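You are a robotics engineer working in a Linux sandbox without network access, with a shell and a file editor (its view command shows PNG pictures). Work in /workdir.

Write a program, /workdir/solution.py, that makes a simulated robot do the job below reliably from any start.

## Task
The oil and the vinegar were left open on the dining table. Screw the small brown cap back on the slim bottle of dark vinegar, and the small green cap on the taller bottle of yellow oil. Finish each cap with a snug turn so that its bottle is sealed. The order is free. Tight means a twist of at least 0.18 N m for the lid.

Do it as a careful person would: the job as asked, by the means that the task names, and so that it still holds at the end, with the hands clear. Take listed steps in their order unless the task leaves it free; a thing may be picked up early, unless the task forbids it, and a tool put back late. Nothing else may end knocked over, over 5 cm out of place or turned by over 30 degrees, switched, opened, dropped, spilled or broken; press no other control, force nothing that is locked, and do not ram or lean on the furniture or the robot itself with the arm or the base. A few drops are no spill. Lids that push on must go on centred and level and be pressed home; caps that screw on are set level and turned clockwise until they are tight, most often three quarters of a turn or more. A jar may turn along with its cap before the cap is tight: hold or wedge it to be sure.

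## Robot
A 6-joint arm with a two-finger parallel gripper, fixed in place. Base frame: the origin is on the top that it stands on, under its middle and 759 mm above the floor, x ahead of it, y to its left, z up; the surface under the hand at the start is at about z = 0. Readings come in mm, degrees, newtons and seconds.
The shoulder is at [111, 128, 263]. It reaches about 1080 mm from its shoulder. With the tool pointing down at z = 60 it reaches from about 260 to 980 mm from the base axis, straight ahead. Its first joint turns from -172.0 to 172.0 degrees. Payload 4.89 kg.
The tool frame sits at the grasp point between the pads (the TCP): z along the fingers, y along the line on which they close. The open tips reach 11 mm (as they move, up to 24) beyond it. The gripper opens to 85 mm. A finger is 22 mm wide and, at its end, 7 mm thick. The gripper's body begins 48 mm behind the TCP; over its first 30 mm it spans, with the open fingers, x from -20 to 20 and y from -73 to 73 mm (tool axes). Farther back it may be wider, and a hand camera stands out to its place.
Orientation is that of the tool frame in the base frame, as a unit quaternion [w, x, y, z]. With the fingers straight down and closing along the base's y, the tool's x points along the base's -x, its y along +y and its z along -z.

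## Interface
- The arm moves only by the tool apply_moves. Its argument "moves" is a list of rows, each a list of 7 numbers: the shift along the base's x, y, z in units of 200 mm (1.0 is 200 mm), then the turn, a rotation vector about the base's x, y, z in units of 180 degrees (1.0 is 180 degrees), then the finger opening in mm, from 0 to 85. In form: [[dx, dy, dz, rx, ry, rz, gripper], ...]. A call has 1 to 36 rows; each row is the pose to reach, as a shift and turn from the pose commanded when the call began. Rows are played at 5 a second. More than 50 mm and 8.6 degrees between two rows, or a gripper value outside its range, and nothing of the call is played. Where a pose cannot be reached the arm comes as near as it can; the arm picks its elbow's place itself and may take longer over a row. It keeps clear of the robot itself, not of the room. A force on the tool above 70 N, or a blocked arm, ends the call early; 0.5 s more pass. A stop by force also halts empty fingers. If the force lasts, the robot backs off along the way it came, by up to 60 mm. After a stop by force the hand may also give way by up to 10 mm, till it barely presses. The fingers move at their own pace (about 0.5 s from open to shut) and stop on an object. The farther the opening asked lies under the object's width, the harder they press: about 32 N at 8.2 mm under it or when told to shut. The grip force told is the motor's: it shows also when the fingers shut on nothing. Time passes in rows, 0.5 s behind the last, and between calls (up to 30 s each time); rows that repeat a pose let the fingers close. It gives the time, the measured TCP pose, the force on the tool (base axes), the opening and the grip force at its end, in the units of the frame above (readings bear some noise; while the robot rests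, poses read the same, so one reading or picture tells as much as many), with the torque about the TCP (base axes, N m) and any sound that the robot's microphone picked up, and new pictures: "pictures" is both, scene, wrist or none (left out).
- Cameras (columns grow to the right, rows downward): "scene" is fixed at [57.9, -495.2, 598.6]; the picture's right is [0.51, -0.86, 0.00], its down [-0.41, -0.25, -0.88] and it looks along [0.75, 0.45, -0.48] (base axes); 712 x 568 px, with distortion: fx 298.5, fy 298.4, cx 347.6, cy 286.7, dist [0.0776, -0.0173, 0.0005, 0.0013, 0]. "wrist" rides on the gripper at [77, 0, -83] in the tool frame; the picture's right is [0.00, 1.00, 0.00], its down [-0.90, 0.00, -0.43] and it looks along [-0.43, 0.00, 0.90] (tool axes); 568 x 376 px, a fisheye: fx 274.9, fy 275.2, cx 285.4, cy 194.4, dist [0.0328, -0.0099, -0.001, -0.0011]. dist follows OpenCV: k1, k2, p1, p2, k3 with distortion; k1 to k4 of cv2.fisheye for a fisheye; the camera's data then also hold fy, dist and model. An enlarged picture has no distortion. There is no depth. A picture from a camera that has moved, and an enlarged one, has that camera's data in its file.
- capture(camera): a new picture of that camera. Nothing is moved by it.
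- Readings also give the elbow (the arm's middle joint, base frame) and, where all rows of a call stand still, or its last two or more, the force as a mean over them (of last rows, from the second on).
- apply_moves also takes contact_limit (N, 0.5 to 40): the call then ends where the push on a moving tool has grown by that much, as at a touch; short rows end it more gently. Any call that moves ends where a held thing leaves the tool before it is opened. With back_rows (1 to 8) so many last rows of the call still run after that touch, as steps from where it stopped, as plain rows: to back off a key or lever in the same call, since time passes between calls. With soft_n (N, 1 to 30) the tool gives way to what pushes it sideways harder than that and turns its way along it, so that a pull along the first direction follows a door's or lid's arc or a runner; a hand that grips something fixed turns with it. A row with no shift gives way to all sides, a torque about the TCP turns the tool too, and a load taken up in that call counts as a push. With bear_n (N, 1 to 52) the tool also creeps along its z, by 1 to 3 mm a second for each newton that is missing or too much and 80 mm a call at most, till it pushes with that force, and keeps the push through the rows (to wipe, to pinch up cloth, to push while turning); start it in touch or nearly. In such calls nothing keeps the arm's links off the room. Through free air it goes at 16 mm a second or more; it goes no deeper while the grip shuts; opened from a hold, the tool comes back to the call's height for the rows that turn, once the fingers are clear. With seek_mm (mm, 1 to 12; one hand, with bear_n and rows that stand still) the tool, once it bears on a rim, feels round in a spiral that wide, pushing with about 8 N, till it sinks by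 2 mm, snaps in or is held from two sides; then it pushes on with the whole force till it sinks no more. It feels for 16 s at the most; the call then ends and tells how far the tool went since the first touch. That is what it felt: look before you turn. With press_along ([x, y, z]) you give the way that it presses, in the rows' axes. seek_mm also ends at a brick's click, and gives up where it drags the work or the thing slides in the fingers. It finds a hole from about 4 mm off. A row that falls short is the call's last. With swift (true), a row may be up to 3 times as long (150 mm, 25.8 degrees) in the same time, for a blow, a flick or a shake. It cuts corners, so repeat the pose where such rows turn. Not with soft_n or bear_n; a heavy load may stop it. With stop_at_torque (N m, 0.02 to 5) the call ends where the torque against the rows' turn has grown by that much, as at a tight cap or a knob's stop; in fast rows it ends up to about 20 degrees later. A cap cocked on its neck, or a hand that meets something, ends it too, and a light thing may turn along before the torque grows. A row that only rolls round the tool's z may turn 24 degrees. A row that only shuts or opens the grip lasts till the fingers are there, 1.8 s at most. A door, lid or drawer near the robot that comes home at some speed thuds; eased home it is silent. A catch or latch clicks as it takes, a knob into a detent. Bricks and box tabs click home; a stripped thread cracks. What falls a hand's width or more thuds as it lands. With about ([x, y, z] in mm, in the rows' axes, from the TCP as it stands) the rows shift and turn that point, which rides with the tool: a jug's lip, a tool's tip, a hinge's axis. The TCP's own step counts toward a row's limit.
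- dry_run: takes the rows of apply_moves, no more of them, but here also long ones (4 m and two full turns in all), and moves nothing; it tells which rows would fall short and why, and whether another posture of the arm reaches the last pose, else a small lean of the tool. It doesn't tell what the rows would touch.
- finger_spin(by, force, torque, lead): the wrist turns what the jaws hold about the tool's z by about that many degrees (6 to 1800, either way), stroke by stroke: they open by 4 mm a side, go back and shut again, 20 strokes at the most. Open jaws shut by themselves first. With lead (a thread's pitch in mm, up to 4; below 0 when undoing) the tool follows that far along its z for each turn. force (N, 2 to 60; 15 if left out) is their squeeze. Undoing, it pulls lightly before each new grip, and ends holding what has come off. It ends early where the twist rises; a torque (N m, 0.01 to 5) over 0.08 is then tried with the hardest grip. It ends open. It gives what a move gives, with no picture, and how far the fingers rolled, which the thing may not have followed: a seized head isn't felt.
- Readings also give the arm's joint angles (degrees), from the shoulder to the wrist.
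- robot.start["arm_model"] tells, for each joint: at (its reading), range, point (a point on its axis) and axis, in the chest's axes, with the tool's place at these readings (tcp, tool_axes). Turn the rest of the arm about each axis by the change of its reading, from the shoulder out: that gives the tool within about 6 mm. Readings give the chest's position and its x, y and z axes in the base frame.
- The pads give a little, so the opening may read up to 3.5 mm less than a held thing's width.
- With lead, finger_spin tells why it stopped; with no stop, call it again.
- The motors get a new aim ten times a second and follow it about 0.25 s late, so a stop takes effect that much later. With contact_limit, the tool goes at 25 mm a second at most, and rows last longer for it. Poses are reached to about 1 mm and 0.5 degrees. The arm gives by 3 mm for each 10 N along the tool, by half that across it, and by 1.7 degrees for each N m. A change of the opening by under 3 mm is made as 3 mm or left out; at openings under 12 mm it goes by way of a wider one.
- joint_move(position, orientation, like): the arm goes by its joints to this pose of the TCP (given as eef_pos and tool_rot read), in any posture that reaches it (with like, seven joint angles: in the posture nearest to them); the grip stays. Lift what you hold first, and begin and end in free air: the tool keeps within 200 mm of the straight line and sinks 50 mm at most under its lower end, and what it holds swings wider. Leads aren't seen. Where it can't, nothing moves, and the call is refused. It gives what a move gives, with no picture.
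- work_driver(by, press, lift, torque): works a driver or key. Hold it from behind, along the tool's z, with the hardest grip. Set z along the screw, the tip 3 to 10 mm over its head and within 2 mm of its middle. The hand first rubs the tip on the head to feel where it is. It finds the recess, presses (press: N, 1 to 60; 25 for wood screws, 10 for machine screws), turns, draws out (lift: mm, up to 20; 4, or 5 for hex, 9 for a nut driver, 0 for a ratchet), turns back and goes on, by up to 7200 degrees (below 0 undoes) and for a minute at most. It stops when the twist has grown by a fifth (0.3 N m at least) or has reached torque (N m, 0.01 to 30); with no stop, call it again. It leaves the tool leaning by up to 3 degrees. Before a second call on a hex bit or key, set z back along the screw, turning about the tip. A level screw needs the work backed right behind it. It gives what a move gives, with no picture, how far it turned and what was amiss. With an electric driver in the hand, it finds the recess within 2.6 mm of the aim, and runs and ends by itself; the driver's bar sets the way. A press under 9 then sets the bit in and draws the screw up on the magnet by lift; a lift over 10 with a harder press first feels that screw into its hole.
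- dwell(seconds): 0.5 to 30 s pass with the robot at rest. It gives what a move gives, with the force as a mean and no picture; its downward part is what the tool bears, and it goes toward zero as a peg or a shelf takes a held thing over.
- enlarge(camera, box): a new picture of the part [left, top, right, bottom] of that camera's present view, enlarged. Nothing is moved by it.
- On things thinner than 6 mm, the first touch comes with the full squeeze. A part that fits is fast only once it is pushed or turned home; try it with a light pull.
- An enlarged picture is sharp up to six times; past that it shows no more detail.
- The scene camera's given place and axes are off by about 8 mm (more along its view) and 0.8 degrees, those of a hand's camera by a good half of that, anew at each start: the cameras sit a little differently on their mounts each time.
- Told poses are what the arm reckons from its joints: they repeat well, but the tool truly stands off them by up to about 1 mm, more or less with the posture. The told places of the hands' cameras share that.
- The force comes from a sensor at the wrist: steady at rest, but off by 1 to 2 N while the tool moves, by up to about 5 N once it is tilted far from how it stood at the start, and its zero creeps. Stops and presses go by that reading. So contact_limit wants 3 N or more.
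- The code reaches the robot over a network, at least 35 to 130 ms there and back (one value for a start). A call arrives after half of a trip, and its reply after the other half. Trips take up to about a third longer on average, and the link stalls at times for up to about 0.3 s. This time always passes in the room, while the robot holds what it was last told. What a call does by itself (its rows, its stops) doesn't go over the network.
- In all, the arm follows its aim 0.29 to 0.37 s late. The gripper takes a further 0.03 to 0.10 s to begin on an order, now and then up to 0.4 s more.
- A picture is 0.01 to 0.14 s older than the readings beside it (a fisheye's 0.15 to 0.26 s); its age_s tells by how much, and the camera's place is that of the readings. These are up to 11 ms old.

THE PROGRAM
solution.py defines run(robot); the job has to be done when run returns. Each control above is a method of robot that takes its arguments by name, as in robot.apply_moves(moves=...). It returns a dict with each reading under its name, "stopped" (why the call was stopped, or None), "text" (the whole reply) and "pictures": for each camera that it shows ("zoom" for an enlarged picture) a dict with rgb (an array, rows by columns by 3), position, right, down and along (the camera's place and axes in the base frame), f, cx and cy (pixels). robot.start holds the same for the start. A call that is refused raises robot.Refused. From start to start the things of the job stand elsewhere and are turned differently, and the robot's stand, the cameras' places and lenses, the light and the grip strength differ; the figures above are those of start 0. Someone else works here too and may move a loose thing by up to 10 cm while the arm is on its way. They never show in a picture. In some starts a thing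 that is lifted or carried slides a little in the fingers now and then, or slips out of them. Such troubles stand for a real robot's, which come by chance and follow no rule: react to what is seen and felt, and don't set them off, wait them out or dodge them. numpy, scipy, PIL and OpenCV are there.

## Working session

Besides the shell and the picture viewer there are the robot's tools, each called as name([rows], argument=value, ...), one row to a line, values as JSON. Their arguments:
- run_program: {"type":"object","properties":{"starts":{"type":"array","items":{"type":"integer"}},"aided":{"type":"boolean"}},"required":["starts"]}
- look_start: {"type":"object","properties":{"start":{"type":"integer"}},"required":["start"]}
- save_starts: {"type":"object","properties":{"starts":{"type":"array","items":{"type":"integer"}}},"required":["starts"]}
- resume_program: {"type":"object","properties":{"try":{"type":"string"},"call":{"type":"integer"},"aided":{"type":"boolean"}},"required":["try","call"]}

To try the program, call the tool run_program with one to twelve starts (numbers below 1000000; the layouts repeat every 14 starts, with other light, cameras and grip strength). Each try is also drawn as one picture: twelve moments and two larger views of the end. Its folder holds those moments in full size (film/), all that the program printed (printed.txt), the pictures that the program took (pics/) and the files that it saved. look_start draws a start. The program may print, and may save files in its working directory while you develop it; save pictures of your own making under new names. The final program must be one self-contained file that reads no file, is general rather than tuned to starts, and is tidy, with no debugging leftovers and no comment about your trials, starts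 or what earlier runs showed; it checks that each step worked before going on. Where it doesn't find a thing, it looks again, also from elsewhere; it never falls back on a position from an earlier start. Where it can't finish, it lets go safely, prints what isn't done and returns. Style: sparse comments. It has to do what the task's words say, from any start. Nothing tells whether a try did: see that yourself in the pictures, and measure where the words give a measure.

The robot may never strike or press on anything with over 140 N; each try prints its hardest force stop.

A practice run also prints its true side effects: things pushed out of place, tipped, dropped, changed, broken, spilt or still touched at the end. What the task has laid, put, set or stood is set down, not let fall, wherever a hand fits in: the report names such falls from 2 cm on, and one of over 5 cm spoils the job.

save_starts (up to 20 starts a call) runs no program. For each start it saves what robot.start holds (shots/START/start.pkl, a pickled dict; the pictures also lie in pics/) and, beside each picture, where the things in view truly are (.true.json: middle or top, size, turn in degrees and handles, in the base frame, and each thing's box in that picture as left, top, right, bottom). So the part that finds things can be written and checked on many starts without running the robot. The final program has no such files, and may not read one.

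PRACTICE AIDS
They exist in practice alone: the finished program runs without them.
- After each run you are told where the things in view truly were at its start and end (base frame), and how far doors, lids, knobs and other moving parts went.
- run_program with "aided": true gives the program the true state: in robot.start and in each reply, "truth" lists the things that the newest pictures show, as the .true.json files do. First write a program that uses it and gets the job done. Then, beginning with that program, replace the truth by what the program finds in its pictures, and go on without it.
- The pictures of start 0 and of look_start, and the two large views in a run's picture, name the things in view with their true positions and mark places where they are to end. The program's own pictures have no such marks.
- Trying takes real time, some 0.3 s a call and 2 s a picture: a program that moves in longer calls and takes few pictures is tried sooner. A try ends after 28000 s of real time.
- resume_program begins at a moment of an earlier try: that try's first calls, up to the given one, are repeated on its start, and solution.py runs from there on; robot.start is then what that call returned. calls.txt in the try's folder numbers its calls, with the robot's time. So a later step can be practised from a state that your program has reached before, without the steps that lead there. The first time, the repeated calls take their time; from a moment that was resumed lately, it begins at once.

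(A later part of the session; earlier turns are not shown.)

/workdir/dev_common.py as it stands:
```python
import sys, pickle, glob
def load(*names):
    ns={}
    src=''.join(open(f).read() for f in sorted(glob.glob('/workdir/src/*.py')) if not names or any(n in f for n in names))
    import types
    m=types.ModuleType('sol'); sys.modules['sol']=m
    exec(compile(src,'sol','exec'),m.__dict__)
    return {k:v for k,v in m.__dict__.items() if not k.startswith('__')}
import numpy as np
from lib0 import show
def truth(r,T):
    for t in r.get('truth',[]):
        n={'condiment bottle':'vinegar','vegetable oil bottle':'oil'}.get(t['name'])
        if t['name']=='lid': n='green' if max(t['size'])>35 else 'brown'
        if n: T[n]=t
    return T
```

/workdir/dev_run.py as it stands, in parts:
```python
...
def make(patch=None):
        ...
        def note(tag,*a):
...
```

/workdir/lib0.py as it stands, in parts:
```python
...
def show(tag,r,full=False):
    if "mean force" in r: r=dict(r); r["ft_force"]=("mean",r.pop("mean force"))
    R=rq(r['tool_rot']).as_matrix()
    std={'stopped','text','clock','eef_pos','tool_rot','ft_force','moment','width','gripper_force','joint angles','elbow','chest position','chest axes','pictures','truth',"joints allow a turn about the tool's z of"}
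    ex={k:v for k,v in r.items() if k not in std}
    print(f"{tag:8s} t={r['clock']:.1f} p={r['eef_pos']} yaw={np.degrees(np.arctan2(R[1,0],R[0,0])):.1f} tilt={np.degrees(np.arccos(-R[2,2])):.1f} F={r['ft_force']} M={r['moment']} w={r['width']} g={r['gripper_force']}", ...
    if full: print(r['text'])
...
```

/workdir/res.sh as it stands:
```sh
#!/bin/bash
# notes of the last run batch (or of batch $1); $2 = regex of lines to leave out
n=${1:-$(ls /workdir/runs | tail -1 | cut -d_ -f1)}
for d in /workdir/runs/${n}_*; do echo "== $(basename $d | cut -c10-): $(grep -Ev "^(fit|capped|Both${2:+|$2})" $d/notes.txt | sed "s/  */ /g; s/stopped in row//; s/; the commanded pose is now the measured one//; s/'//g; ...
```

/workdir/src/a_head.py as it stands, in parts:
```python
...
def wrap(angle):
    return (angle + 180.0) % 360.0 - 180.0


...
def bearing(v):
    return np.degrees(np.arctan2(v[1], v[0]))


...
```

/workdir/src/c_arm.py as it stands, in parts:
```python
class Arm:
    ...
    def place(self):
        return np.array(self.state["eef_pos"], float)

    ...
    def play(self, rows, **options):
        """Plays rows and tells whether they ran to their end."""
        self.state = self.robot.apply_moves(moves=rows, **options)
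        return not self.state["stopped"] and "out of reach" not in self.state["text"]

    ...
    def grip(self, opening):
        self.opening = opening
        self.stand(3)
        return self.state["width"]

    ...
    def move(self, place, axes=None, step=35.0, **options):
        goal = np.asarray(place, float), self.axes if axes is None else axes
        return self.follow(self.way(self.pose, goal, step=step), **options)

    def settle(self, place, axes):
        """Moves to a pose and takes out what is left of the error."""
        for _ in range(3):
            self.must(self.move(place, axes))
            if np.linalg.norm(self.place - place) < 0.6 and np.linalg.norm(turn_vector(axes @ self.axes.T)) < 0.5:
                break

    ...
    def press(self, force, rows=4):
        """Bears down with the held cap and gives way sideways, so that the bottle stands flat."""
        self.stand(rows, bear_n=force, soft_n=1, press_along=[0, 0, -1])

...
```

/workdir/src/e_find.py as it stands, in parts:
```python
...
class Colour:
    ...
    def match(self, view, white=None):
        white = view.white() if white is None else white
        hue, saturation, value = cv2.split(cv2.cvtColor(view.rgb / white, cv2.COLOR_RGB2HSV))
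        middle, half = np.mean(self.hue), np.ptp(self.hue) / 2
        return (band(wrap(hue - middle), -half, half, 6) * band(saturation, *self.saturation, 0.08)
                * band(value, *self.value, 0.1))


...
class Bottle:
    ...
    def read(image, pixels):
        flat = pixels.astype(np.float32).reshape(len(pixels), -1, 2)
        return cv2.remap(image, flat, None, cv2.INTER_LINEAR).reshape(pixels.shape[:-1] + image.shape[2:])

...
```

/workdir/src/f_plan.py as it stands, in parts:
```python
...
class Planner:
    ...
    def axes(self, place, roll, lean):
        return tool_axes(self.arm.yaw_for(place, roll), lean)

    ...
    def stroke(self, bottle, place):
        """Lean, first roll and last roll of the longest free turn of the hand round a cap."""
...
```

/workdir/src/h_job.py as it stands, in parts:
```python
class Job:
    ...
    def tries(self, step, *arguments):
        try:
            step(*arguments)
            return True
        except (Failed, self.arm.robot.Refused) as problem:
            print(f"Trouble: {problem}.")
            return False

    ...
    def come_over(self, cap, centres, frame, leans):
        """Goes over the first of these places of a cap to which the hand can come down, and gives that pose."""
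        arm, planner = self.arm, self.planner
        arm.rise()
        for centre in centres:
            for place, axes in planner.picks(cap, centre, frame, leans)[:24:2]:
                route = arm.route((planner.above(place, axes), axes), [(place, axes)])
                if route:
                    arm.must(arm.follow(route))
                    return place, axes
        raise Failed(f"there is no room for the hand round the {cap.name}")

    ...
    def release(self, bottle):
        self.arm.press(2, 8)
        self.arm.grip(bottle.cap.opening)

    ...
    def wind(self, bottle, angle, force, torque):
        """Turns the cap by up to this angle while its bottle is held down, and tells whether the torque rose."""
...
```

run_program(starts=[78,79,80,81,82,83], aided=true)

```text
start 78: the program ran to its end; ended at 444 s after 312 calls; force stops 0; side effects: cooking oil bottle/cap was dropped, not set down; vinegar bottle/cap was dropped, not set down; picture: runs/032_start78/film.png
truly, at the start (base frame, mm): condiment bottle middle [701.0, -189.0, 117.0], turned -151.0 degrees; vegetable oil bottle middle [929.0, -53.0, 137.0], turned 93.0 degrees
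truly, at the end (base frame, mm): condiment bottle middle [699.0, -188.0, 117.0], turned -158.0 degrees; vegetable oil bottle middle [928.0, -52.0, 137.0], turned 88.0 degrees
truly, parts that move: sunday evening lid turns from 0 (shut) to 85 (open) degrees: -0 at the start, -0 to -0 on the way, -0 at the end; saturday evening lid turns from 0 (shut) to 85 (open) degrees: -0 at the start, -0 to -0 on the way, -0 at the end; friday evening lid turns from 0 (shut) to 85 (open) degrees: -0 at the start, -0 to -0 on the way, -0 at the end; thursday evening lid turns from 0 (shut) to 85 (open) degrees: -0 at the start, -0 to -0 on the way, -0 at the end; wednesday evening lid turns from 0 (shut) to 85 (open) degrees: -0 at the start, -0 to -0 on the way, -0 at the end; tuesday evening lid turns from 0 (shut) to 85 (open) degrees: -0 at the start, -0 to -0 on the way, -0 at the end; monday evening lid turns from 0 (shut) to 85 (open) degrees: -0 at the start, -0 to -0 on the way, -0 at the end; saturday morning lid turns from 0 (shut) to 85 (open) degrees: -0 at the start, -0 to -0 on the way, -0 at the end

start 79: the program ran to its end; ended at 638 s after 483 calls; force stops 0; side effects: cooking oil bottle/cap was dropped, not set down; vinegar bottle/cap was dropped, not set down; picture: runs/032_start79/film.png
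truly, at the start (base frame, mm): condiment bottle middle [163.0, 859.0, 117.0], turned 80.0 degrees; vegetable oil bottle middle [191.0, 673.0, 137.0], turned -30.0 degrees
truly, at the end (base frame, mm): condiment bottle middle [165.0, 861.0, 117.0], turned 41.0 degrees; vegetable oil bottle middle [192.0, 673.0, 137.0], turned -36.0 degrees
truly, parts that move: tuesday evening lid turns from 0 (shut) to 85 (open) degrees: -0 at the start, -0 to -0 on the way, -0 at the end; wednesday evening lid turns from 0 (shut) to 85 (open) degrees: -0 at the start, -0 to -0 on the way, -0 at the end; monday evening lid turns from 0 (shut) to 85 (open) degrees: -0 at the start, -0 to -0 on the way, -0 at the end; monday morning lid turns from 0 (shut) to 85 (open) degrees: -0 at the start, -0 to -0 on the way, -0 at the end; thursday evening lid turns from 0 (shut) to 85 (open) degrees: -0 at the start, -0 to -0 on the way, -0 at the end; friday evening lid turns from 0 (shut) to 85 (open) degrees: -0 at the start, -0 to -0 on the way, -0 at the end; saturday evening lid turns from 0 (shut) to 85 (open) degrees: -0 at the start, -0 to -0 on the way, -0 at the end; sunday evening lid turns from 0 (shut) to 85 (open) degrees: -0 at the start, -0 to -0 on the way, -0 at the end

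start 80: the program ran to its end; ended at 477 s after 366 calls; force stops 0; side effects: cooking oil bottle/cap was dropped, not set down; vinegar bottle/cap was dropped, not set down; picture: runs/032_start80/film.png
truly, at the start (base frame, mm): condiment bottle middle [807.0, -161.0, 117.0], turned -92.0 degrees; vegetable oil bottle middle [924.0, -145.0, 137.0], turned 16.0 degrees
truly, at the end (base frame, mm): condiment bottle middle [805.0, -160.0, 117.0], turned -103.0 degrees; vegetable oil bottle middle [925.0, -145.0, 137.0], turned 15.0 degrees
truly, parts that move: tuesday evening lid turns from 0 (shut) to 85 (open) degrees: -0 at the start, -0 to -0 on the way, -0 at the end; wednesday evening lid turns from 0 (shut) to 85 (open) degrees: -0 at the start, -0 to -0 on the way, -0 at the end; monday evening lid turns from 0 (shut) to 85 (open) degrees: -0 at the start, -0 to -0 on the way, -0 at the end; thursday evening lid turns from 0 (shut) to 85 (open) degrees: -0 at the start, -0 to -0 on the way, -0 at the end; friday evening lid turns from 0 (shut) to 85 (open) degrees: -0 at the start, -0 to -0 on the way, -0 at the end; saturday evening lid turns from 0 (shut) to 85 (open) degrees: -0 at the start, -0 to -0 on the way, -0 at the end; sunday evening lid turns from 0 (shut) to 85 (open) degrees: -0 at the start, -0 to -0 on the way, -0 at the end; thursday morning lid turns from 0 (shut) to 85 (open) degrees: -0 at the start, -0 to -0 on the way, -0 at the end

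start 81: the program ran to its end; ended at 918 s after 665 calls; force stops 0; side effects: cooking oil bottle/cap was dropped, not set down; vinegar bottle/cap was dropped, not set down; picture: runs/032_start81/film.png
truly, at the start (base frame, mm): condiment bottle middle [109.0, 885.0, 117.0], turned -122.0 degrees; vegetable oil bottle middle [60.0, 780.0, 137.0], turned 171.0 degrees; pomegranate middle [-10.0, 350.0, 44.0], turned -70.0 degrees; persimmon middle [-78.0, 389.0, 31.0], turned -90.0 degrees
truly, at the end (base frame, mm): condiment bottle middle [110.0, 884.0, 117.0], turned -142.0 degrees; vegetable oil bottle middle [61.0, 777.0, 137.0], turned 162.0 degrees
truly, parts that move: thursday evening lid turns from 0 (shut) to 85 (open) degrees: -0 at the start, -0 to -0 on the way, -0 at the end; friday evening lid turns from 0 (shut) to 85 (open) degrees: -0 at the start, -0 to -0 on the way, -0 at the end; wednesday evening lid turns from 0 (shut) to 85 (open) degrees: -0 at the start, -0 to -0 on the way, -0 at the end; saturday evening lid turns from 0 (shut) to 85 (open) degrees: -0 at the start, -0 to -0 on the way, -0 at the end; tuesday evening lid turns from 0 (shut) to 85 (open) degrees: -0 at the start, -0 to -0 on the way, -0 at the end; sunday evening lid turns from 0 (shut) to 85 (open) degrees: -0 at the start, -0 to -0 on the way, -0 at the end; monday evening lid turns from 0 (shut) to 85 (open) degrees: -0 at the start, -0 to -0 on the way, -0 at the end; thursday morning lid turns from 0 (shut) to 85 (open) degrees: -0 at the start, -0 to -0 on the way, -0 at the end

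start 82: the program ran to its end; ended at 708 s after 468 calls; force stops 0; side effects: cooking oil bottle/cap was dropped, not set down; vinegar bottle/cap was dropped, not set down; picture: runs/032_start82/film.png
truly, at the start (base frame, mm): condiment bottle middle [169.0, 780.0, 117.0], turned -68.0 degrees; vegetable oil bottle middle [47.0, 867.0, 137.0], turned -111.0 degrees; lid middle [220.0, 570.0, 9.0], turned -90.0 degrees
truly, at the end (base frame, mm): condiment bottle middle [173.0, 784.0, 117.0], turned 137.0 degrees; vegetable oil bottle middle [48.0, 867.0, 137.0], turned -110.0 degrees
truly, parts that move: wednesday evening lid turns from 0 (shut) to 85 (open) degrees: -0 at the start, -0 to -0 on the way, -0 at the end; tuesday evening lid turns from 0 (shut) to 85 (open) degrees: -0 at the start, -0 to -0 on the way, -0 at the end; monday evening lid turns from 0 (shut) to 85 (open) degrees: -0 at the start, -0 to -0 on the way, -0 at the end; thursday evening lid turns from 0 (shut) to 85 (open) degrees: -0 at the start, -0 to -0 on the way, -0 at the end; sunday evening lid turns from 0 (shut) to 85 (open) degrees: -0 at the start, -0 to -0 on the way, -0 at the end; thursday morning lid turns from 0 (shut) to 85 (open) degrees: -0 at the start, -0 to -0 on the way, -0 at the end; wednesday morning lid turns from 0 (shut) to 85 (open) degrees: -0 at the start, -0 to -0 on the way, -0 at the end; friday morning lid turns from 0 (shut) to 85 (open) degrees: -0 at the start, -0 to -0 on the way, -0 at the end

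start 83: the program ran to its end; ended at 850 s after 549 calls; force stops 0; side effects: cooking oil bottle/cap was dropped, not set down; vinegar bottle/cap was dropped, not set down; picture: runs/032_start83/film.png
truly, at the start (base frame, mm): condiment bottle middle [242.0, -624.0, 117.0], turned 7.0 degrees; vegetable oil bottle middle [683.0, -600.0, 137.0], turned -26.0 degrees
truly, at the end (base frame, mm): condiment bottle middle [242.0, -623.0, 117.0], turned -3.0 degrees; vegetable oil bottle middle [684.0, -601.0, 137.0], turned -32.0 degrees
truly, parts that move: thursday evening lid turns from 0 (shut) to 85 (open) degrees: -0 at the start, -0 to -0 on the way, -0 at the end; tuesday evening lid turns from 0 (shut) to 85 (open) degrees: -0 at the start, -0 to -0 on the way, -0 at the end; wednesday evening lid turns from 0 (shut) to 85 (open) degrees: -0 at the start, -0 to -0 on the way, -0 at the end; monday evening lid turns from 0 (shut) to 85 (open) degrees: -0 at the start, -0 to -0 on the way, -0 at the end; friday evening lid turns from 0 (shut) to 85 (open) degrees: -0 at the start, -0 to -0 on the way, -0 at the end; saturday evening lid turns from 0 (shut) to 85 (open) degrees: -0 at the start, -0 to -0 on the way, -0 at the end; sunday evening lid turns from 0 (shut) to 85 (open) degrees: -0 at the start, -0 to -0 on the way, -0 at the end; tuesday morning lid turns from 0 (shut) to 85 (open) degrees: -0 at the start, -0 to -0 on the way, -0 at the end
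```

```bash
cd /workdir && bash res.sh 032 'rose|firm|held|seat|hollow|truth|lies|> Both' 1300 | sed 's/the hand round the//g; s/Trouble: //g'
```

```text
== 78: shares 93 |grip 43.1 10 |LANDED brown z 317 tilt ? vin 170 dir -61 r 668 err 121 |shares 78 84 51 47 |shares 74 82 51 55 |grip 42.7 35 |shares 57 47 90 96 |grip 42.7 35 |shares 96 |grip 42.3 5 |LANDED brown z 9 tilt 0 vin 90 dir -100 r 668 err 1 |shares 95 |grip 43 10 |pecks 0 [ 0.3 -0.2 -11.8] |done true 270 b-7|shares 97 |grip 42.4 7 |LANDED green z 9 tilt 0 oil 81 dir -154 r 870 err 2 |shares 98 |grip 42.7 32 |pecks 1 [ 0.2 -0.2 -10.9] |done true 269 b-6|END {vinegar: (117, 0), oil: (137, 0), brown: (228, 0), green: (268, 0)}|
== 79: shares 93 |grip 23.3 5 |LANDED brown z 9 tilt 0 vin 114 dir -54 r 865 err 4 |shares 98 |shares 96 |grip 23.9 15 |LANDED brown z 15 tilt ? vin 178 dir -74 r 865 err 4 |shares 73 74 52 46 |shares 73 88 51 51 |grip 23.6 35 |>  18: the held thing left the tool. |shares 67 72 55 61 |grip 23.7 35 |shares 54 57 91 |grip 23.8 35 |shares 93 |grip 23.4 5 |pecks 0 [ 0.4 0.8 -11.6] |done true 271 b-39|shares 94 |grip 23.7 10 |LANDED green z 9 tilt 180 oil 80 dir -171 r 685 err 3 |shares 76 85 56 61 |shares 82 86 57 56 |grip 24.4 35 |>  14: the held thing left the tool. |shares 80 82 51 51 |grip 23.6 35 |shares 48 46 92 |grip 23.9 35 |shares 95 |grip 24 5 |pecks 1 [ 0.1 -0.5 -11.9] |done true 270 b-7|END {vinegar: (117, 0), oil: (137, 0), brown: (228, 0), green: (268, 0)}|
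== 80: shares 92 |grip 36.9 5 |LANDED brown z 9 tilt 0 vin 189 dir -59 r 764 err 1 |shares 96 |grip 36.5 5 |LANDED brown z 9 tilt 0 vin 57 dir -57 r 764 err 2 |shares 95 |grip 37.1 20 |pecks 1 [ -0.6 0.7 -11.8] |done true 270 b-11|shares 96 |grip 37.1 8 |LANDED green z 9 tilt 180 oil 191 dir -69 r 875 err 4 |shares 77 77 63 62 |shares 81 74 52 62 |grip 36.7 35 |>  7: the held thing left the tool. |shares 73 65 53 51 |grip 37 35 |shares 53 50 91 |grip 36.7 35 |shares 94 |grip 36.8 7 |pecks 1 [ -0.6 -0.2 -11.3] |done true 269 b-1|END {vinegar: (117, 0), oil: (137, 0), green: (268, 0), brown: (228, 0)}|
== 81: shares 97 |grip 23.5 8 |LANDED brown z 320 tilt ? vin 259 dir -108 r 886 err 134 |shares 70 83 50 45 |shares 72 81 51 57 |grip 23.8 35 |shares 58 47 92 |grip 23.9 35 |shares 97 |grip 23.5 8 |LANDED brown z 9 tilt 0 vin 322 dir -116 r 886 err 1 |shares 98 |grip 23.3 8 |>  10: the held thing left the tool. |shares 70 87 57 50 |shares 78 80 53 56 |grip 23.1 35 |shares 55 45 91 |grip 24 35 |shares 92 |grip 23.7 8 |>  6: the held thing left the tool. |shares 72 88 58 56 |shares 76 83 54 67 |grip 23.7 35 |shares 40 48 94 |grip 23.7 35 |>  10: the held thing left the tool. |shares 95 |grip 23.7 5 |LANDED green z 9 tilt 0 oil 65 dir -136 r 780 err 1 |shares 97 |grip 24.3 35 |pecks 0 [ 0.4 -0.4 -10.6] |> the green cap is not seen in the hand. |shares 96 |grip 23.6 5 |pecks 0 [ 0.5 0.3 -16.4] |done true 270 b-10|shares 44 47 97 |shares 44 48 98 |grip 23.5 35 |shares 97 |grip 23.5 23 |> the vinegar bottle is not where it was seen. |>  14: the held thing left the tool. |shares 92 |grip 23.4 8 |pecks 2 [ -0.5 -0.1 -11.4] |done true 263 b-21|END {vinegar: (117, 0), oil: (137, 0), brown: (228, 0), green: (268, 0)}|
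== 82: shares 98 |grip 21.4 5 |LANDED brown z 9 tilt 0 vin 107 dir -70 r 787 err 2 |shares 94 |grip 20.8 5 |LANDED brown z 9 tilt 180 vin 194 dir -44 r 787 err 3 |shares 77 84 50 53 |shares 83 88 48 52 |grip 20.9 35 |shares 57 47 92 |grip 20.5 35 |shares 95 |grip 21.1 5 |pecks 0 [ -0.3 0.2 -12.4] |> the brown cap does not get tight. |done true 266 b-155|shares 100 |grip 20.7 5 |LANDED green z 9 tilt 180 vin 63 dir 123 r 791 err 3 |shares 77 83 63 54 |shares 66 74 60 57 |grip 20.4 35 |shares 43 45 100 |grip 20.8 35 |shares 97 |grip 21.1 5 |>  8: the held thing left the tool. |shares 92 |grip 20.8 5 |pecks 0 [ 0.1 -0. -12.3] |done true 270 b1|END {vinegar: (117, 0), oil: (137, 0), green: (268, 0), brown: (228, 0)}|
== 83: shares 96 |grip 24.8 15 |LANDED brown z 16 tilt 90 vin 86 dir 91 r 650 err 3 |shares 42 45 96 |shares 52 64 86 87 |grip 23.8 35 |shares 73 81 53 54 |grip 24.2 35 |shares 54 66 97 |grip 25 35 |shares 72 73 55 57 |grip 25 35 |shares 47 57 93 |grip 24.7 35 |shares 72 81 52 54 |grip 24.6 35 |shares 47 67 95 |grip 25 35 |> the brown cap could not be set upright. |shares 71 83 54 56 |grip 25.1 35 |shares 58 42 97 |grip 25 35 |shares 96 |grip 25 5 |LANDED brown z 9 tilt 0 vin 50 dir 104 r 650 err 4 |shares 100 |grip 25 30 |pecks 0 [ 0. -0.2 -11.9] |done true 269 b-10|shares 94 |grip 24.7 5 |LANDED green z 9 tilt 180 oil 197 dir -168 r 865 err 3 |shares 76 88 53 61 |shares 67 85 50 52 |grip 25 35 |shares 47 44 98 |grip 24.9 35 |shares 93 |grip 25.3 5 |pecks 0 [ -0.4 -0.4 -11.9] |done true 270 b-7|END {vinegar: (117, 0), oil: (137, 0), brown: (228, 0), green: (268, 0)}|
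```

```bash
cd /workdir
python - <<'E'
import re
L=open('/workdir/runs/032_start82/log.txt').read().splitlines()
i=next(k for k,l in enumerate(L) if l.startswith('seat'))
j=next(k for k,l in enumerate(L) if l.startswith('done'))
for l in L[i:j+1]:
    if re.match(r'\d',l):
        if 'bsp' in l.split()[0]:
            m=re.search(r'p=\S+,(\S+) yaw=(\S+).*F=\S+,(\S+) M=\S+,(\S+) w=(\S+)',l); ys=re.findall(r'(cond|lid) \[[^\]]*?, (\S+)\] y(\S+)',l)
            print(l.split()[0],*m.groups(),[(a,c) for a,b,c in ys if float(b)>100],'STOP' if 'stopped' in l else '')
    elif not l.startswith(('fit','capped')): print('   ',l)
E
```

```text
    seat 12.8 0.8 brown z231 t0
6bsp 247.4 52.2 13.63 -0.02 31.5 [('cond', '-68.0'), ('lid', '44.0')] 
18bsps 245.9 -57.8 16.9 0.03 31.2 [('cond', '-68.0'), ('lid', '-65.0')] 
6bsp 245.9 -57.8 15.77 0 31.2 [('cond', '-68.0'), ('lid', '-65.0')] 
18bsps 244.5 -167.7 17.2 0.05 31.2 [('cond', '-69.0'), ('lid', '-174.0')] 
6bsp 244.5 -167.8 15.8 -0.01 31.2 [('cond', '-68.0'), ('lid', '-174.0')] 
17bsps 244 156.8 1.6 -0.08 31.2 [('cond', '-66.0'), ('lid', '151.0')] STOP
    rose 0.1 255 true 255 b2
6bsp 243.9 156.8 16.67 -0.03 31.2 [('cond', '-66.0'), ('lid', '151.0')] 
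8bsps 237.6 116.9 15.7 0.12 31.2 [('cond', '-82.0'), ('lid', '126.0')] 
    firm 20.8 295 4.6 true 264 b-14
6bsp 237.5 116.8 19.65 0.04 31.2 [('cond', '-82.0'), ('lid', '127.0')] 
4bsps 233.9 102.0 20.6 0 31.2 [('cond', '-87.0'), ('lid', '121.0')] 
8bsp 234 102.0 4.83 0.01 31.2 [('cond', '-87.0'), ('lid', '121.0')] 
6bsp 244.8 52.5 13.87 -0.04 31.5 [('cond', '-87.0'), ('lid', '121.0')] 
18bsps 243.9 32.2 0.7 -0.07 31.2 [('cond', '-106.0'), ('lid', '103.0')] STOP
    rose 0.1 330 true 263 b-38
6bsp 243.7 32.3 16.5 -0.01 31.2 [('cond', '-106.0'), ('lid', '103.0')] 
8bsps 237.6 -7.6 17.4 0.22 31.2 [('cond', '-128.0'), ('lid', '79.0')] 
    firm 20.6 370 4.6 true 265 b-60
6bsp 237.6 -7.6 19.99 0.1 31.2 [('cond', '-128.0'), ('lid', '79.0')] 
4bsps 233.6 -22.0 20.3 -0.02 30.8 [('cond', '-130.0'), ('lid', '77.0')] 
6bsp 233.6 -22.3 16.86 -0.09 30.8 [('cond', '-130.0'), ('lid', '78.0')] 
18bsps 232.9 -24.2 0.5 -0.05 30.8 [('cond', '-130.0'), ('lid', '78.0')] STOP
    rose 0.1 387 true 264 b-62
6bsp 232.7 -24.0 16.91 -0.01 30.8 [('cond', '-129.0'), ('lid', '78.0')] 
8bsps 227.6 -63.3 18.6 0.12 31.2 [('cond', '-156.0'), ('lid', '51.0')] 
    firm 21.1 426 -5.4 true 265 b-88
6bsp 227.5 -63.5 21.14 0.06 31.2 [('cond', '-156.0'), ('lid', '51.0')] 
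4bsps 223.7 -77.8 21.4 0.06 30.8 [('cond', '-161.0'), ('lid', '45.0')] 
6bsp 223.7 -78.2 16.89 0.01 30.8 [('cond', '-161.0'), ('lid', '45.0')] 
18bsps 223 -78.9 0.6 -0.02 30.8 [('cond', '-159.0'), ('lid', '47.0')] STOP
    rose 0.1 441 true 266 b-91
6bsp 222.8 -78.5 16.64 -0.09 30.8 [('cond', '-159.0'), ('lid', '48.0')] 
8bsps 214.4 -118.6 17.9 0.01 31.2 [('cond', '-179.0'), ('lid', '28.0')] 
    firm 20.9 481 -18.6 true 265 b-111
6bsp 211 -118.7 18.81 -0.01 31.2 [('cond', '-179.0'), ('lid', '28.0')] 
4bsps 208.9 -133.1 21.3 0.01 30.0 [('cond', '175.0'), ('lid', '22.0')] 
    > Trouble: the brown cap does not get tight. 
8bsp 208.9 -133.1 5.17 0.01 30.0 [('cond', '175.0'), ('lid', '22.0')] 
6bsp 244.3 52.5 13.65 -0.06 31.2 [('cond', '176.0'), ('lid', '22.0')] 
18bsps 243.5 50.2 0.3 -0.01 30.8 [('cond', '178.0'), ('lid', '24.0')] STOP
    rose 0.1 498 true 266 b-114
6bsp 243.4 50.8 16.71 0.01 30.8 [('cond', '179.0'), ('lid', '25.0')] 
8bsps 240 10.8 20.1 0.18 31.2 [('cond', '144.0'), ('lid', '-10.0')] 
    firm 20.8 538 7.0 true 266 b-148
6bsp 239.9 10.7 20.41 0.06 31.2 [('cond', '144.0'), ('lid', '-10.0')] 
4bsps 237.4 -0.8 2.6 -0.09 31.5 [('cond', '137.0'), ('lid', '-17.0')] STOP
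    rose 0.21 549 true 266 b-155
8bsp 237.4 -0.7 1.95 -0.07 31.5 [('cond', '137.0'), ('lid', '-17.0')] 
    done true 266 b-155
```

```bash
cd /workdir
cat > exp_top.py <<'E'
import sys; sys.path.insert(0,'/workdir')
from dev_run import *
def patch(job,T):
    import sol
    from sol import at,UP,turn,wrap,bearing
    arm,eyes,pl=job.arm,job.eyes,job.planner
    def screw(b):
        cap=b.cap; job.wind(b,540,16,job.RUNNING); job.release(b); arm.move(arm.place+25*UP); arm.grip(2*cap.radius-10)
        c=at(eyes.places[b],b.top+4); lean,first,last=pl.stroke(b,c+23*UP); axes=pl.axes(c,first,max(lean,4))
        edge=np.array([10.5,0,23.5]); place=c-axes@edge
        arm.settle(place+6*UP,axes); arm.move(place-6*UP,axes,step=4,contact_limit=4); z0=arm.place[2]
        sol.note('touch',lean,(arm.place-place).round(1))
        for force,torque in ((40,.2),(40,.25),(40,.3),(40,.35),(50,.35),(50,.42)):
            arm.press(force,10); m0=arm.torque; f0=arm.state['ft_force'][2]; y0=bearing(arm.axes[:,1])
            rows=[[0,0,0,0,0,-4*k/180,arm.opening] for k in (1,2,3,4,5,5)]
            arm.play(rows,bear_n=force,soft_n=1,press_along=[0,0,-1],stop_at_torque=torque,about=[float(v) for v in arm.axes@edge])
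            sol.note('firm',force,torque,'ROSE' if arm.state['stopped'] else 'no','f',round(f0),'m',m0,arm.torque,'yaw',round(wrap(y0-bearing(arm.axes[:,1]))),'dz',round(arm.place[2]-z0,1),'w',arm.state['width'])
        arm.press(2,8); arm.move(arm.place+10*UP); arm.grip(cap.opening); arm.move(arm.place-20*UP)
    job.screw=screw; job.run()
run=make(patch)
E
cp exp_top.py solution.py
```

```text
(no output)
```

run_program(starts=[82,81], aided=true)

```text
start 82: the program ran to its end; ended at 438 s after 263 calls; force stops 0; side effects: none; picture: runs/033_start82/film.png
truly, at the start (base frame, mm): condiment bottle middle [169.0, 780.0, 117.0], turned -68.0 degrees; vegetable oil bottle middle [47.0, 867.0, 137.0], turned -111.0 degrees; lid middle [220.0, 570.0, 9.0], turned -90.0 degrees
truly, at the end (base frame, mm): condiment bottle middle [171.0, 781.0, 117.0], turned -83.0 degrees; vegetable oil bottle middle [46.0, 865.0, 137.0], turned -119.0 degrees
truly, parts that move: wednesday evening lid turns from 0 (shut) to 85 (open) degrees: -0 at the start, -0 to -0 on the way, -0 at the end; tuesday evening lid turns from 0 (shut) to 85 (open) degrees: -0 at the start, -0 to -0 on the way, -0 at the end; monday evening lid turns from 0 (shut) to 85 (open) degrees: -0 at the start, -0 to -0 on the way, -0 at the end; wednesday morning lid turns from 0 (shut) to 85 (open) degrees: -0 at the start, -0 to -0 on the way, -0 at the end; friday evening lid turns from 0 (shut) to 85 (open) degrees: -0 at the start, -0 to -0 on the way, -0 at the end; thursday evening lid turns from 0 (shut) to 85 (open) degrees: -0 at the start, -0 to -0 on the way, -0 at the end; saturday evening lid turns from 0 (shut) to 85 (open) degrees: -0 at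 the start, -0 to -0 on the way, -0 at the end; sunday evening lid turns from 0 (shut) to 85 (open) degrees: -0 at the start, -0 to -0 on the way, -0 at the end
MOVED brown [369.0, 830.0, 9.0] [361.0, 817.0, 9.0] 0 44.9
Trouble: stopped in row 10: the held thing left the tool; the commanded pose is now the measured one.
Trouble: the brown cap is not seen on its bottle.
Both bottles are sealed.

start 81: the program ran to its end; ended at 731 s after 431 calls; force stops 0; side effects: none; picture: runs/033_start81/film.png
truly, at the start (base frame, mm): condiment bottle middle [109.0, 885.0, 117.0], turned -122.0 degrees; vegetable oil bottle middle [60.0, 780.0, 137.0], turned 171.0 degrees; pomegranate middle [-10.0, 350.0, 44.0], turned -70.0 degrees; persimmon middle [-78.0, 389.0, 31.0], turned -90.0 degrees
truly, at the end (base frame, mm): condiment bottle middle [117.0, 895.0, 117.0], turned 136.0 degrees; vegetable oil bottle middle [58.0, 779.0, 137.0], turned 174.0 degrees
truly, parts that move: monday evening lid turns from 0 (shut) to 85 (open) degrees: -0 at the start, -0 to -0 on the way, -0 at the end; tuesday evening lid turns from 0 (shut) to 85 (open) degrees: -0 at the start, -0 to -0 on the way, -0 at the end; wednesday evening lid turns from 0 (shut) to 85 (open) degrees: -0 at the start, -0 to -0 on the way, -0 at the end; thursday evening lid turns from 0 (shut) to 85 (open) degrees: -0 at the start, -0 to -0 on the way, -0 at the end; friday evening lid turns from 0 (shut) to 85 (open) degrees: -0 at the start, -0 to -0 on the way, -0 at the end; saturday evening lid turns from 0 (shut) to 85 (open) degrees: -0 at the start, -0 to -0 on the way, -0 at the end; monday morning lid turns from 0 (shut) to 85 (open) degrees: -0 at the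 start, -0 to -0 on the way, -0 at the end; tuesday morning lid turns from 0 (shut) to 85 (open) degrees: -0 at the start, -0 to -0 on the way, -0 at the end
Trouble: stopped in row 3: the held thing left the tool; the commanded pose is now the measured one.
Trouble: the brown cap is not seen on its bottle.
Trouble: the arm fell short of a pose.
Trouble: stopped in row 3: the held thing left the tool; the commanded pose is now the measured one.
Trouble: the arm fell short of a pose.
Trouble: stopped in row 3: the held thing left the tool; the commanded pose is now the measured one.
Both bottles are sealed.
```

```bash
cd /workdir && bash res.sh 033 'held|hollow|truth|lies|shares|pecks' 2300 | tr '|' '\n'
```

```text
== 81: grip 23.8 8 
seat 12.3 0.4 brown z231 t0
rose 0.1 249 true 248 b-1
touch 6 [-0.3 0.1 0.3] 
firm 40 0.2 ROSE f 41 m 0 -0.01 yaw 8 dz 0 w 18.9 true 258 b0
firm 40 0.25 ROSE f 40 m 0 -0.03 yaw 2 dz -0.5 w 18.9 true 263 b2
firm 40 0.3 ROSE f 40 m 0.01 -0.01 yaw 2 dz -0.5 w 18.4 true 267 b2
firm 40 0.35 no f 37 m -0.01 -0.02 yaw 19 dz -2.5 w 21.3 true 267 b2
firm 50 0.35 ROSE f 48 m 0.01 0.04 yaw 9 dz -42 w 83.2 true 269 b-2
firm 50 0.42 no f 47 m 0 0.03 yaw 19 dz -60.6 w 72.1 true 270 b-8
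Trouble:  3: the held thing left the tool.
rose 0.1 250 true 270 b-8
touch 6 [-0.5 -0.1 0.4] 
firm 40 0.2 ROSE f 42 m 0.04 -0.01 yaw 1 dz -0.5 w 18.9 true 269 b-8
firm 40 0.25 ROSE f 41 m 0.03 -0.02 yaw 1 dz -0.6 w 18.9 true 270 b-7
firm 40 0.3 ROSE f 41 m -0.02 0.02 yaw 3 dz -1.1 w 21.9 true 270 b-6
firm 40 0.35 no f 40 m 0 0.02 yaw 20 dz -29 w 76.7 true 269 b-7
firm 50 0.35 ROSE f 6 m 0.01 -0.01 yaw 12 dz -38.6 w 38.3 true 270 b-9
firm 50 0.42 no f 48 m 0.04 0.17 yaw 20 dz -54.2 w 72.1 true 270 b-28
Trouble: the brown cap is not seen on its bottle.
rose 0.1 271 true 270 b-47
touch 6 [ 0.2 -0.2 0.4] 
firm 40 0.2 ROSE f 42 m 0 -0.02 yaw 1 dz -0.3 w 18.9 true 269 b-47
firm 40 0.25 ROSE f 38 m 0.04 -0.03 yaw 3 dz -0.8 w 20.5 true 270 b-45
firm 40 0.3 ROSE f 40 m -0.02 0.03 yaw 7 dz -1.4 w 24.3 true 269 b-45
firm 40 0.35 no f 39 m 0.01 0.03 yaw 19 dz -5.1 w 32.1 true 270 b-45
firm 50 0.35 ROSE f 43 m 0.02 -0.01 yaw 4 dz -40.5 w 85.6 true 270 b-51
firm 50 0.42 no f 48 m -0.07 0.15 yaw 19 dz -61 w 72.1 true 270 b-56
Trouble: the arm fell short of a pose.
Trouble:  3: the held thing left the tool.
rose 0.1 274 true 269 b-59
touch 6 [-0.2 -0.2 0.2] 
firm 40 0.2 ROSE f 40 m -0.02 0 yaw 0 dz -0.4 w 18.1 true 270 b-58
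firm 40 0.25 ROSE f 39 m 0.01 0.02 yaw 1 dz -0.6 w 18.4 true 269 b-58
firm 40 0.3 ROSE f 37 m -0.02 0.01 yaw 3 dz -1.5 w 22.4 true 269 b-58
firm 40 0.35 ROSE f 41 m 0.01 0.04 yaw 20 dz -40.3 w 41.6 true 270 b-58
firm 50 0.35 no f 48 m 0.03 0.08 yaw 20 dz -54.7 w 72.1 true 270 b-76
firm 50 0.42 no f 50 m 0.02 0.21 yaw 16 dz -55.2 w 72.1 true 270 b-81
Trouble: the arm fell short of a pose.
grip 24.1 5 
seat 12.3 0.7 green z271 t0
rose 0.1 254 true 255 b2
touch 0 [ 0.3 -0.3 0.2] 
firm 40 0.2 ROSE f 40 m 0.04 -0.04 yaw 4 dz -0.7 w 24 true 262 b3
firm 40 0.25 ROSE f 38 m 0 0.05 ya
== 82: grip 20.9 5 
MOVED brown [369, 830, 9] [361, 817, 9] 0 44.9
Trouble:  10: the held thing left the tool.
grip 20 5 
seat 13 0.2 brown z231 t0
rose 0.1 256 true 247 b-6
touch 0 [0.6 0.3 0.4] 
firm 40 0.2 ROSE f 40 m -0.02 -0.04 yaw 7 dz -1 w 23.2 true 255 b-5
firm 40 0.25 ROSE f 40 m -0.03 -0.05 yaw 5 dz -0.8 w 20.8 true 262 b-4
firm 40 0.3 ROSE f 39 m 0.02 -0.05 yaw 4 dz -1 w 20.5 true 268 b-4
firm 40 0.35 ROSE f 44 m 0 0 yaw 5 dz -0.4 w 16.8 true 270 b-6
firm 50 0.35 ROSE f 10 m 0.04 -0.01 yaw 11 dz -40.7 w 62.5 true 270 b-6
firm 50 0.42 no f 48 m -0.04 0.2 yaw 19 dz -54.3 w 72 true 270 b-7
Trouble: the brown cap is not seen on its bottle.
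rose 0.1 257 true 270 b-7
touch 0 [0.1 0.5 0.4] 
firm 40 0.2 ROSE f 38 m 0.02 -0.05 yaw 1 dz -0.4 w 20.8 true 270 b-7
firm 40 0.25 ROSE f 38 m 0.01 -0.02 yaw 1 dz -0.9 w 22.8 true 270 b-7
firm 40 0.3 ROSE f 41 m 0.01 -0.02 yaw 2 dz -1.4 w 23.2 true 270 b-7
firm 40 0.35 no f 40 m -0.03 -0.04 yaw 19 dz -2.7 w 25.2 true 270 b-12
firm 50 0.35 no f 12 m 0.01 0.18 yaw 20 dz -55.5 w 88.5 true 270 b-16
firm 50 0.42 ROSE f 49 m 0.07 -0.07 yaw 6 dz -53.1 w 88 true 270 b-16
grip 20.9 5 
seat 12.6 1 green z271 t0
rose 0.1 248 true 251 b4
touch 3 [ 0.2 0.8 -0.1] 
firm 40 0.2 ROSE f 40 m 0 -0.02 yaw 5 dz -0.5 w 30 true 259 b5
firm 40 0.25 ROSE f 40 m -0.04 -0.04 yaw 1 dz -0.3 w 24 true 263 b5
firm 40 0.3 ROSE f 30 m -0.02 0.03 yaw 19 dz -38.1 w 88 true 264 b-3
firm 40 0.35 ROSE f 40 m 0.04 -0.02 yaw 6 dz -39.2 w 88 true 269 b-4
firm 50 0.35 ROSE f 49 m 0.03 -0.01 yaw 1 dz -39.3 w 88 true 269 b-6
firm 50 0.42 ROSE f 50 m -0.06 -0.03 yaw 1 dz -40 w 88 true 270 b-7
END {vinegar: (117, 0), oil: (137, 0), green: (268, 0), brown: (228, 0)}
```

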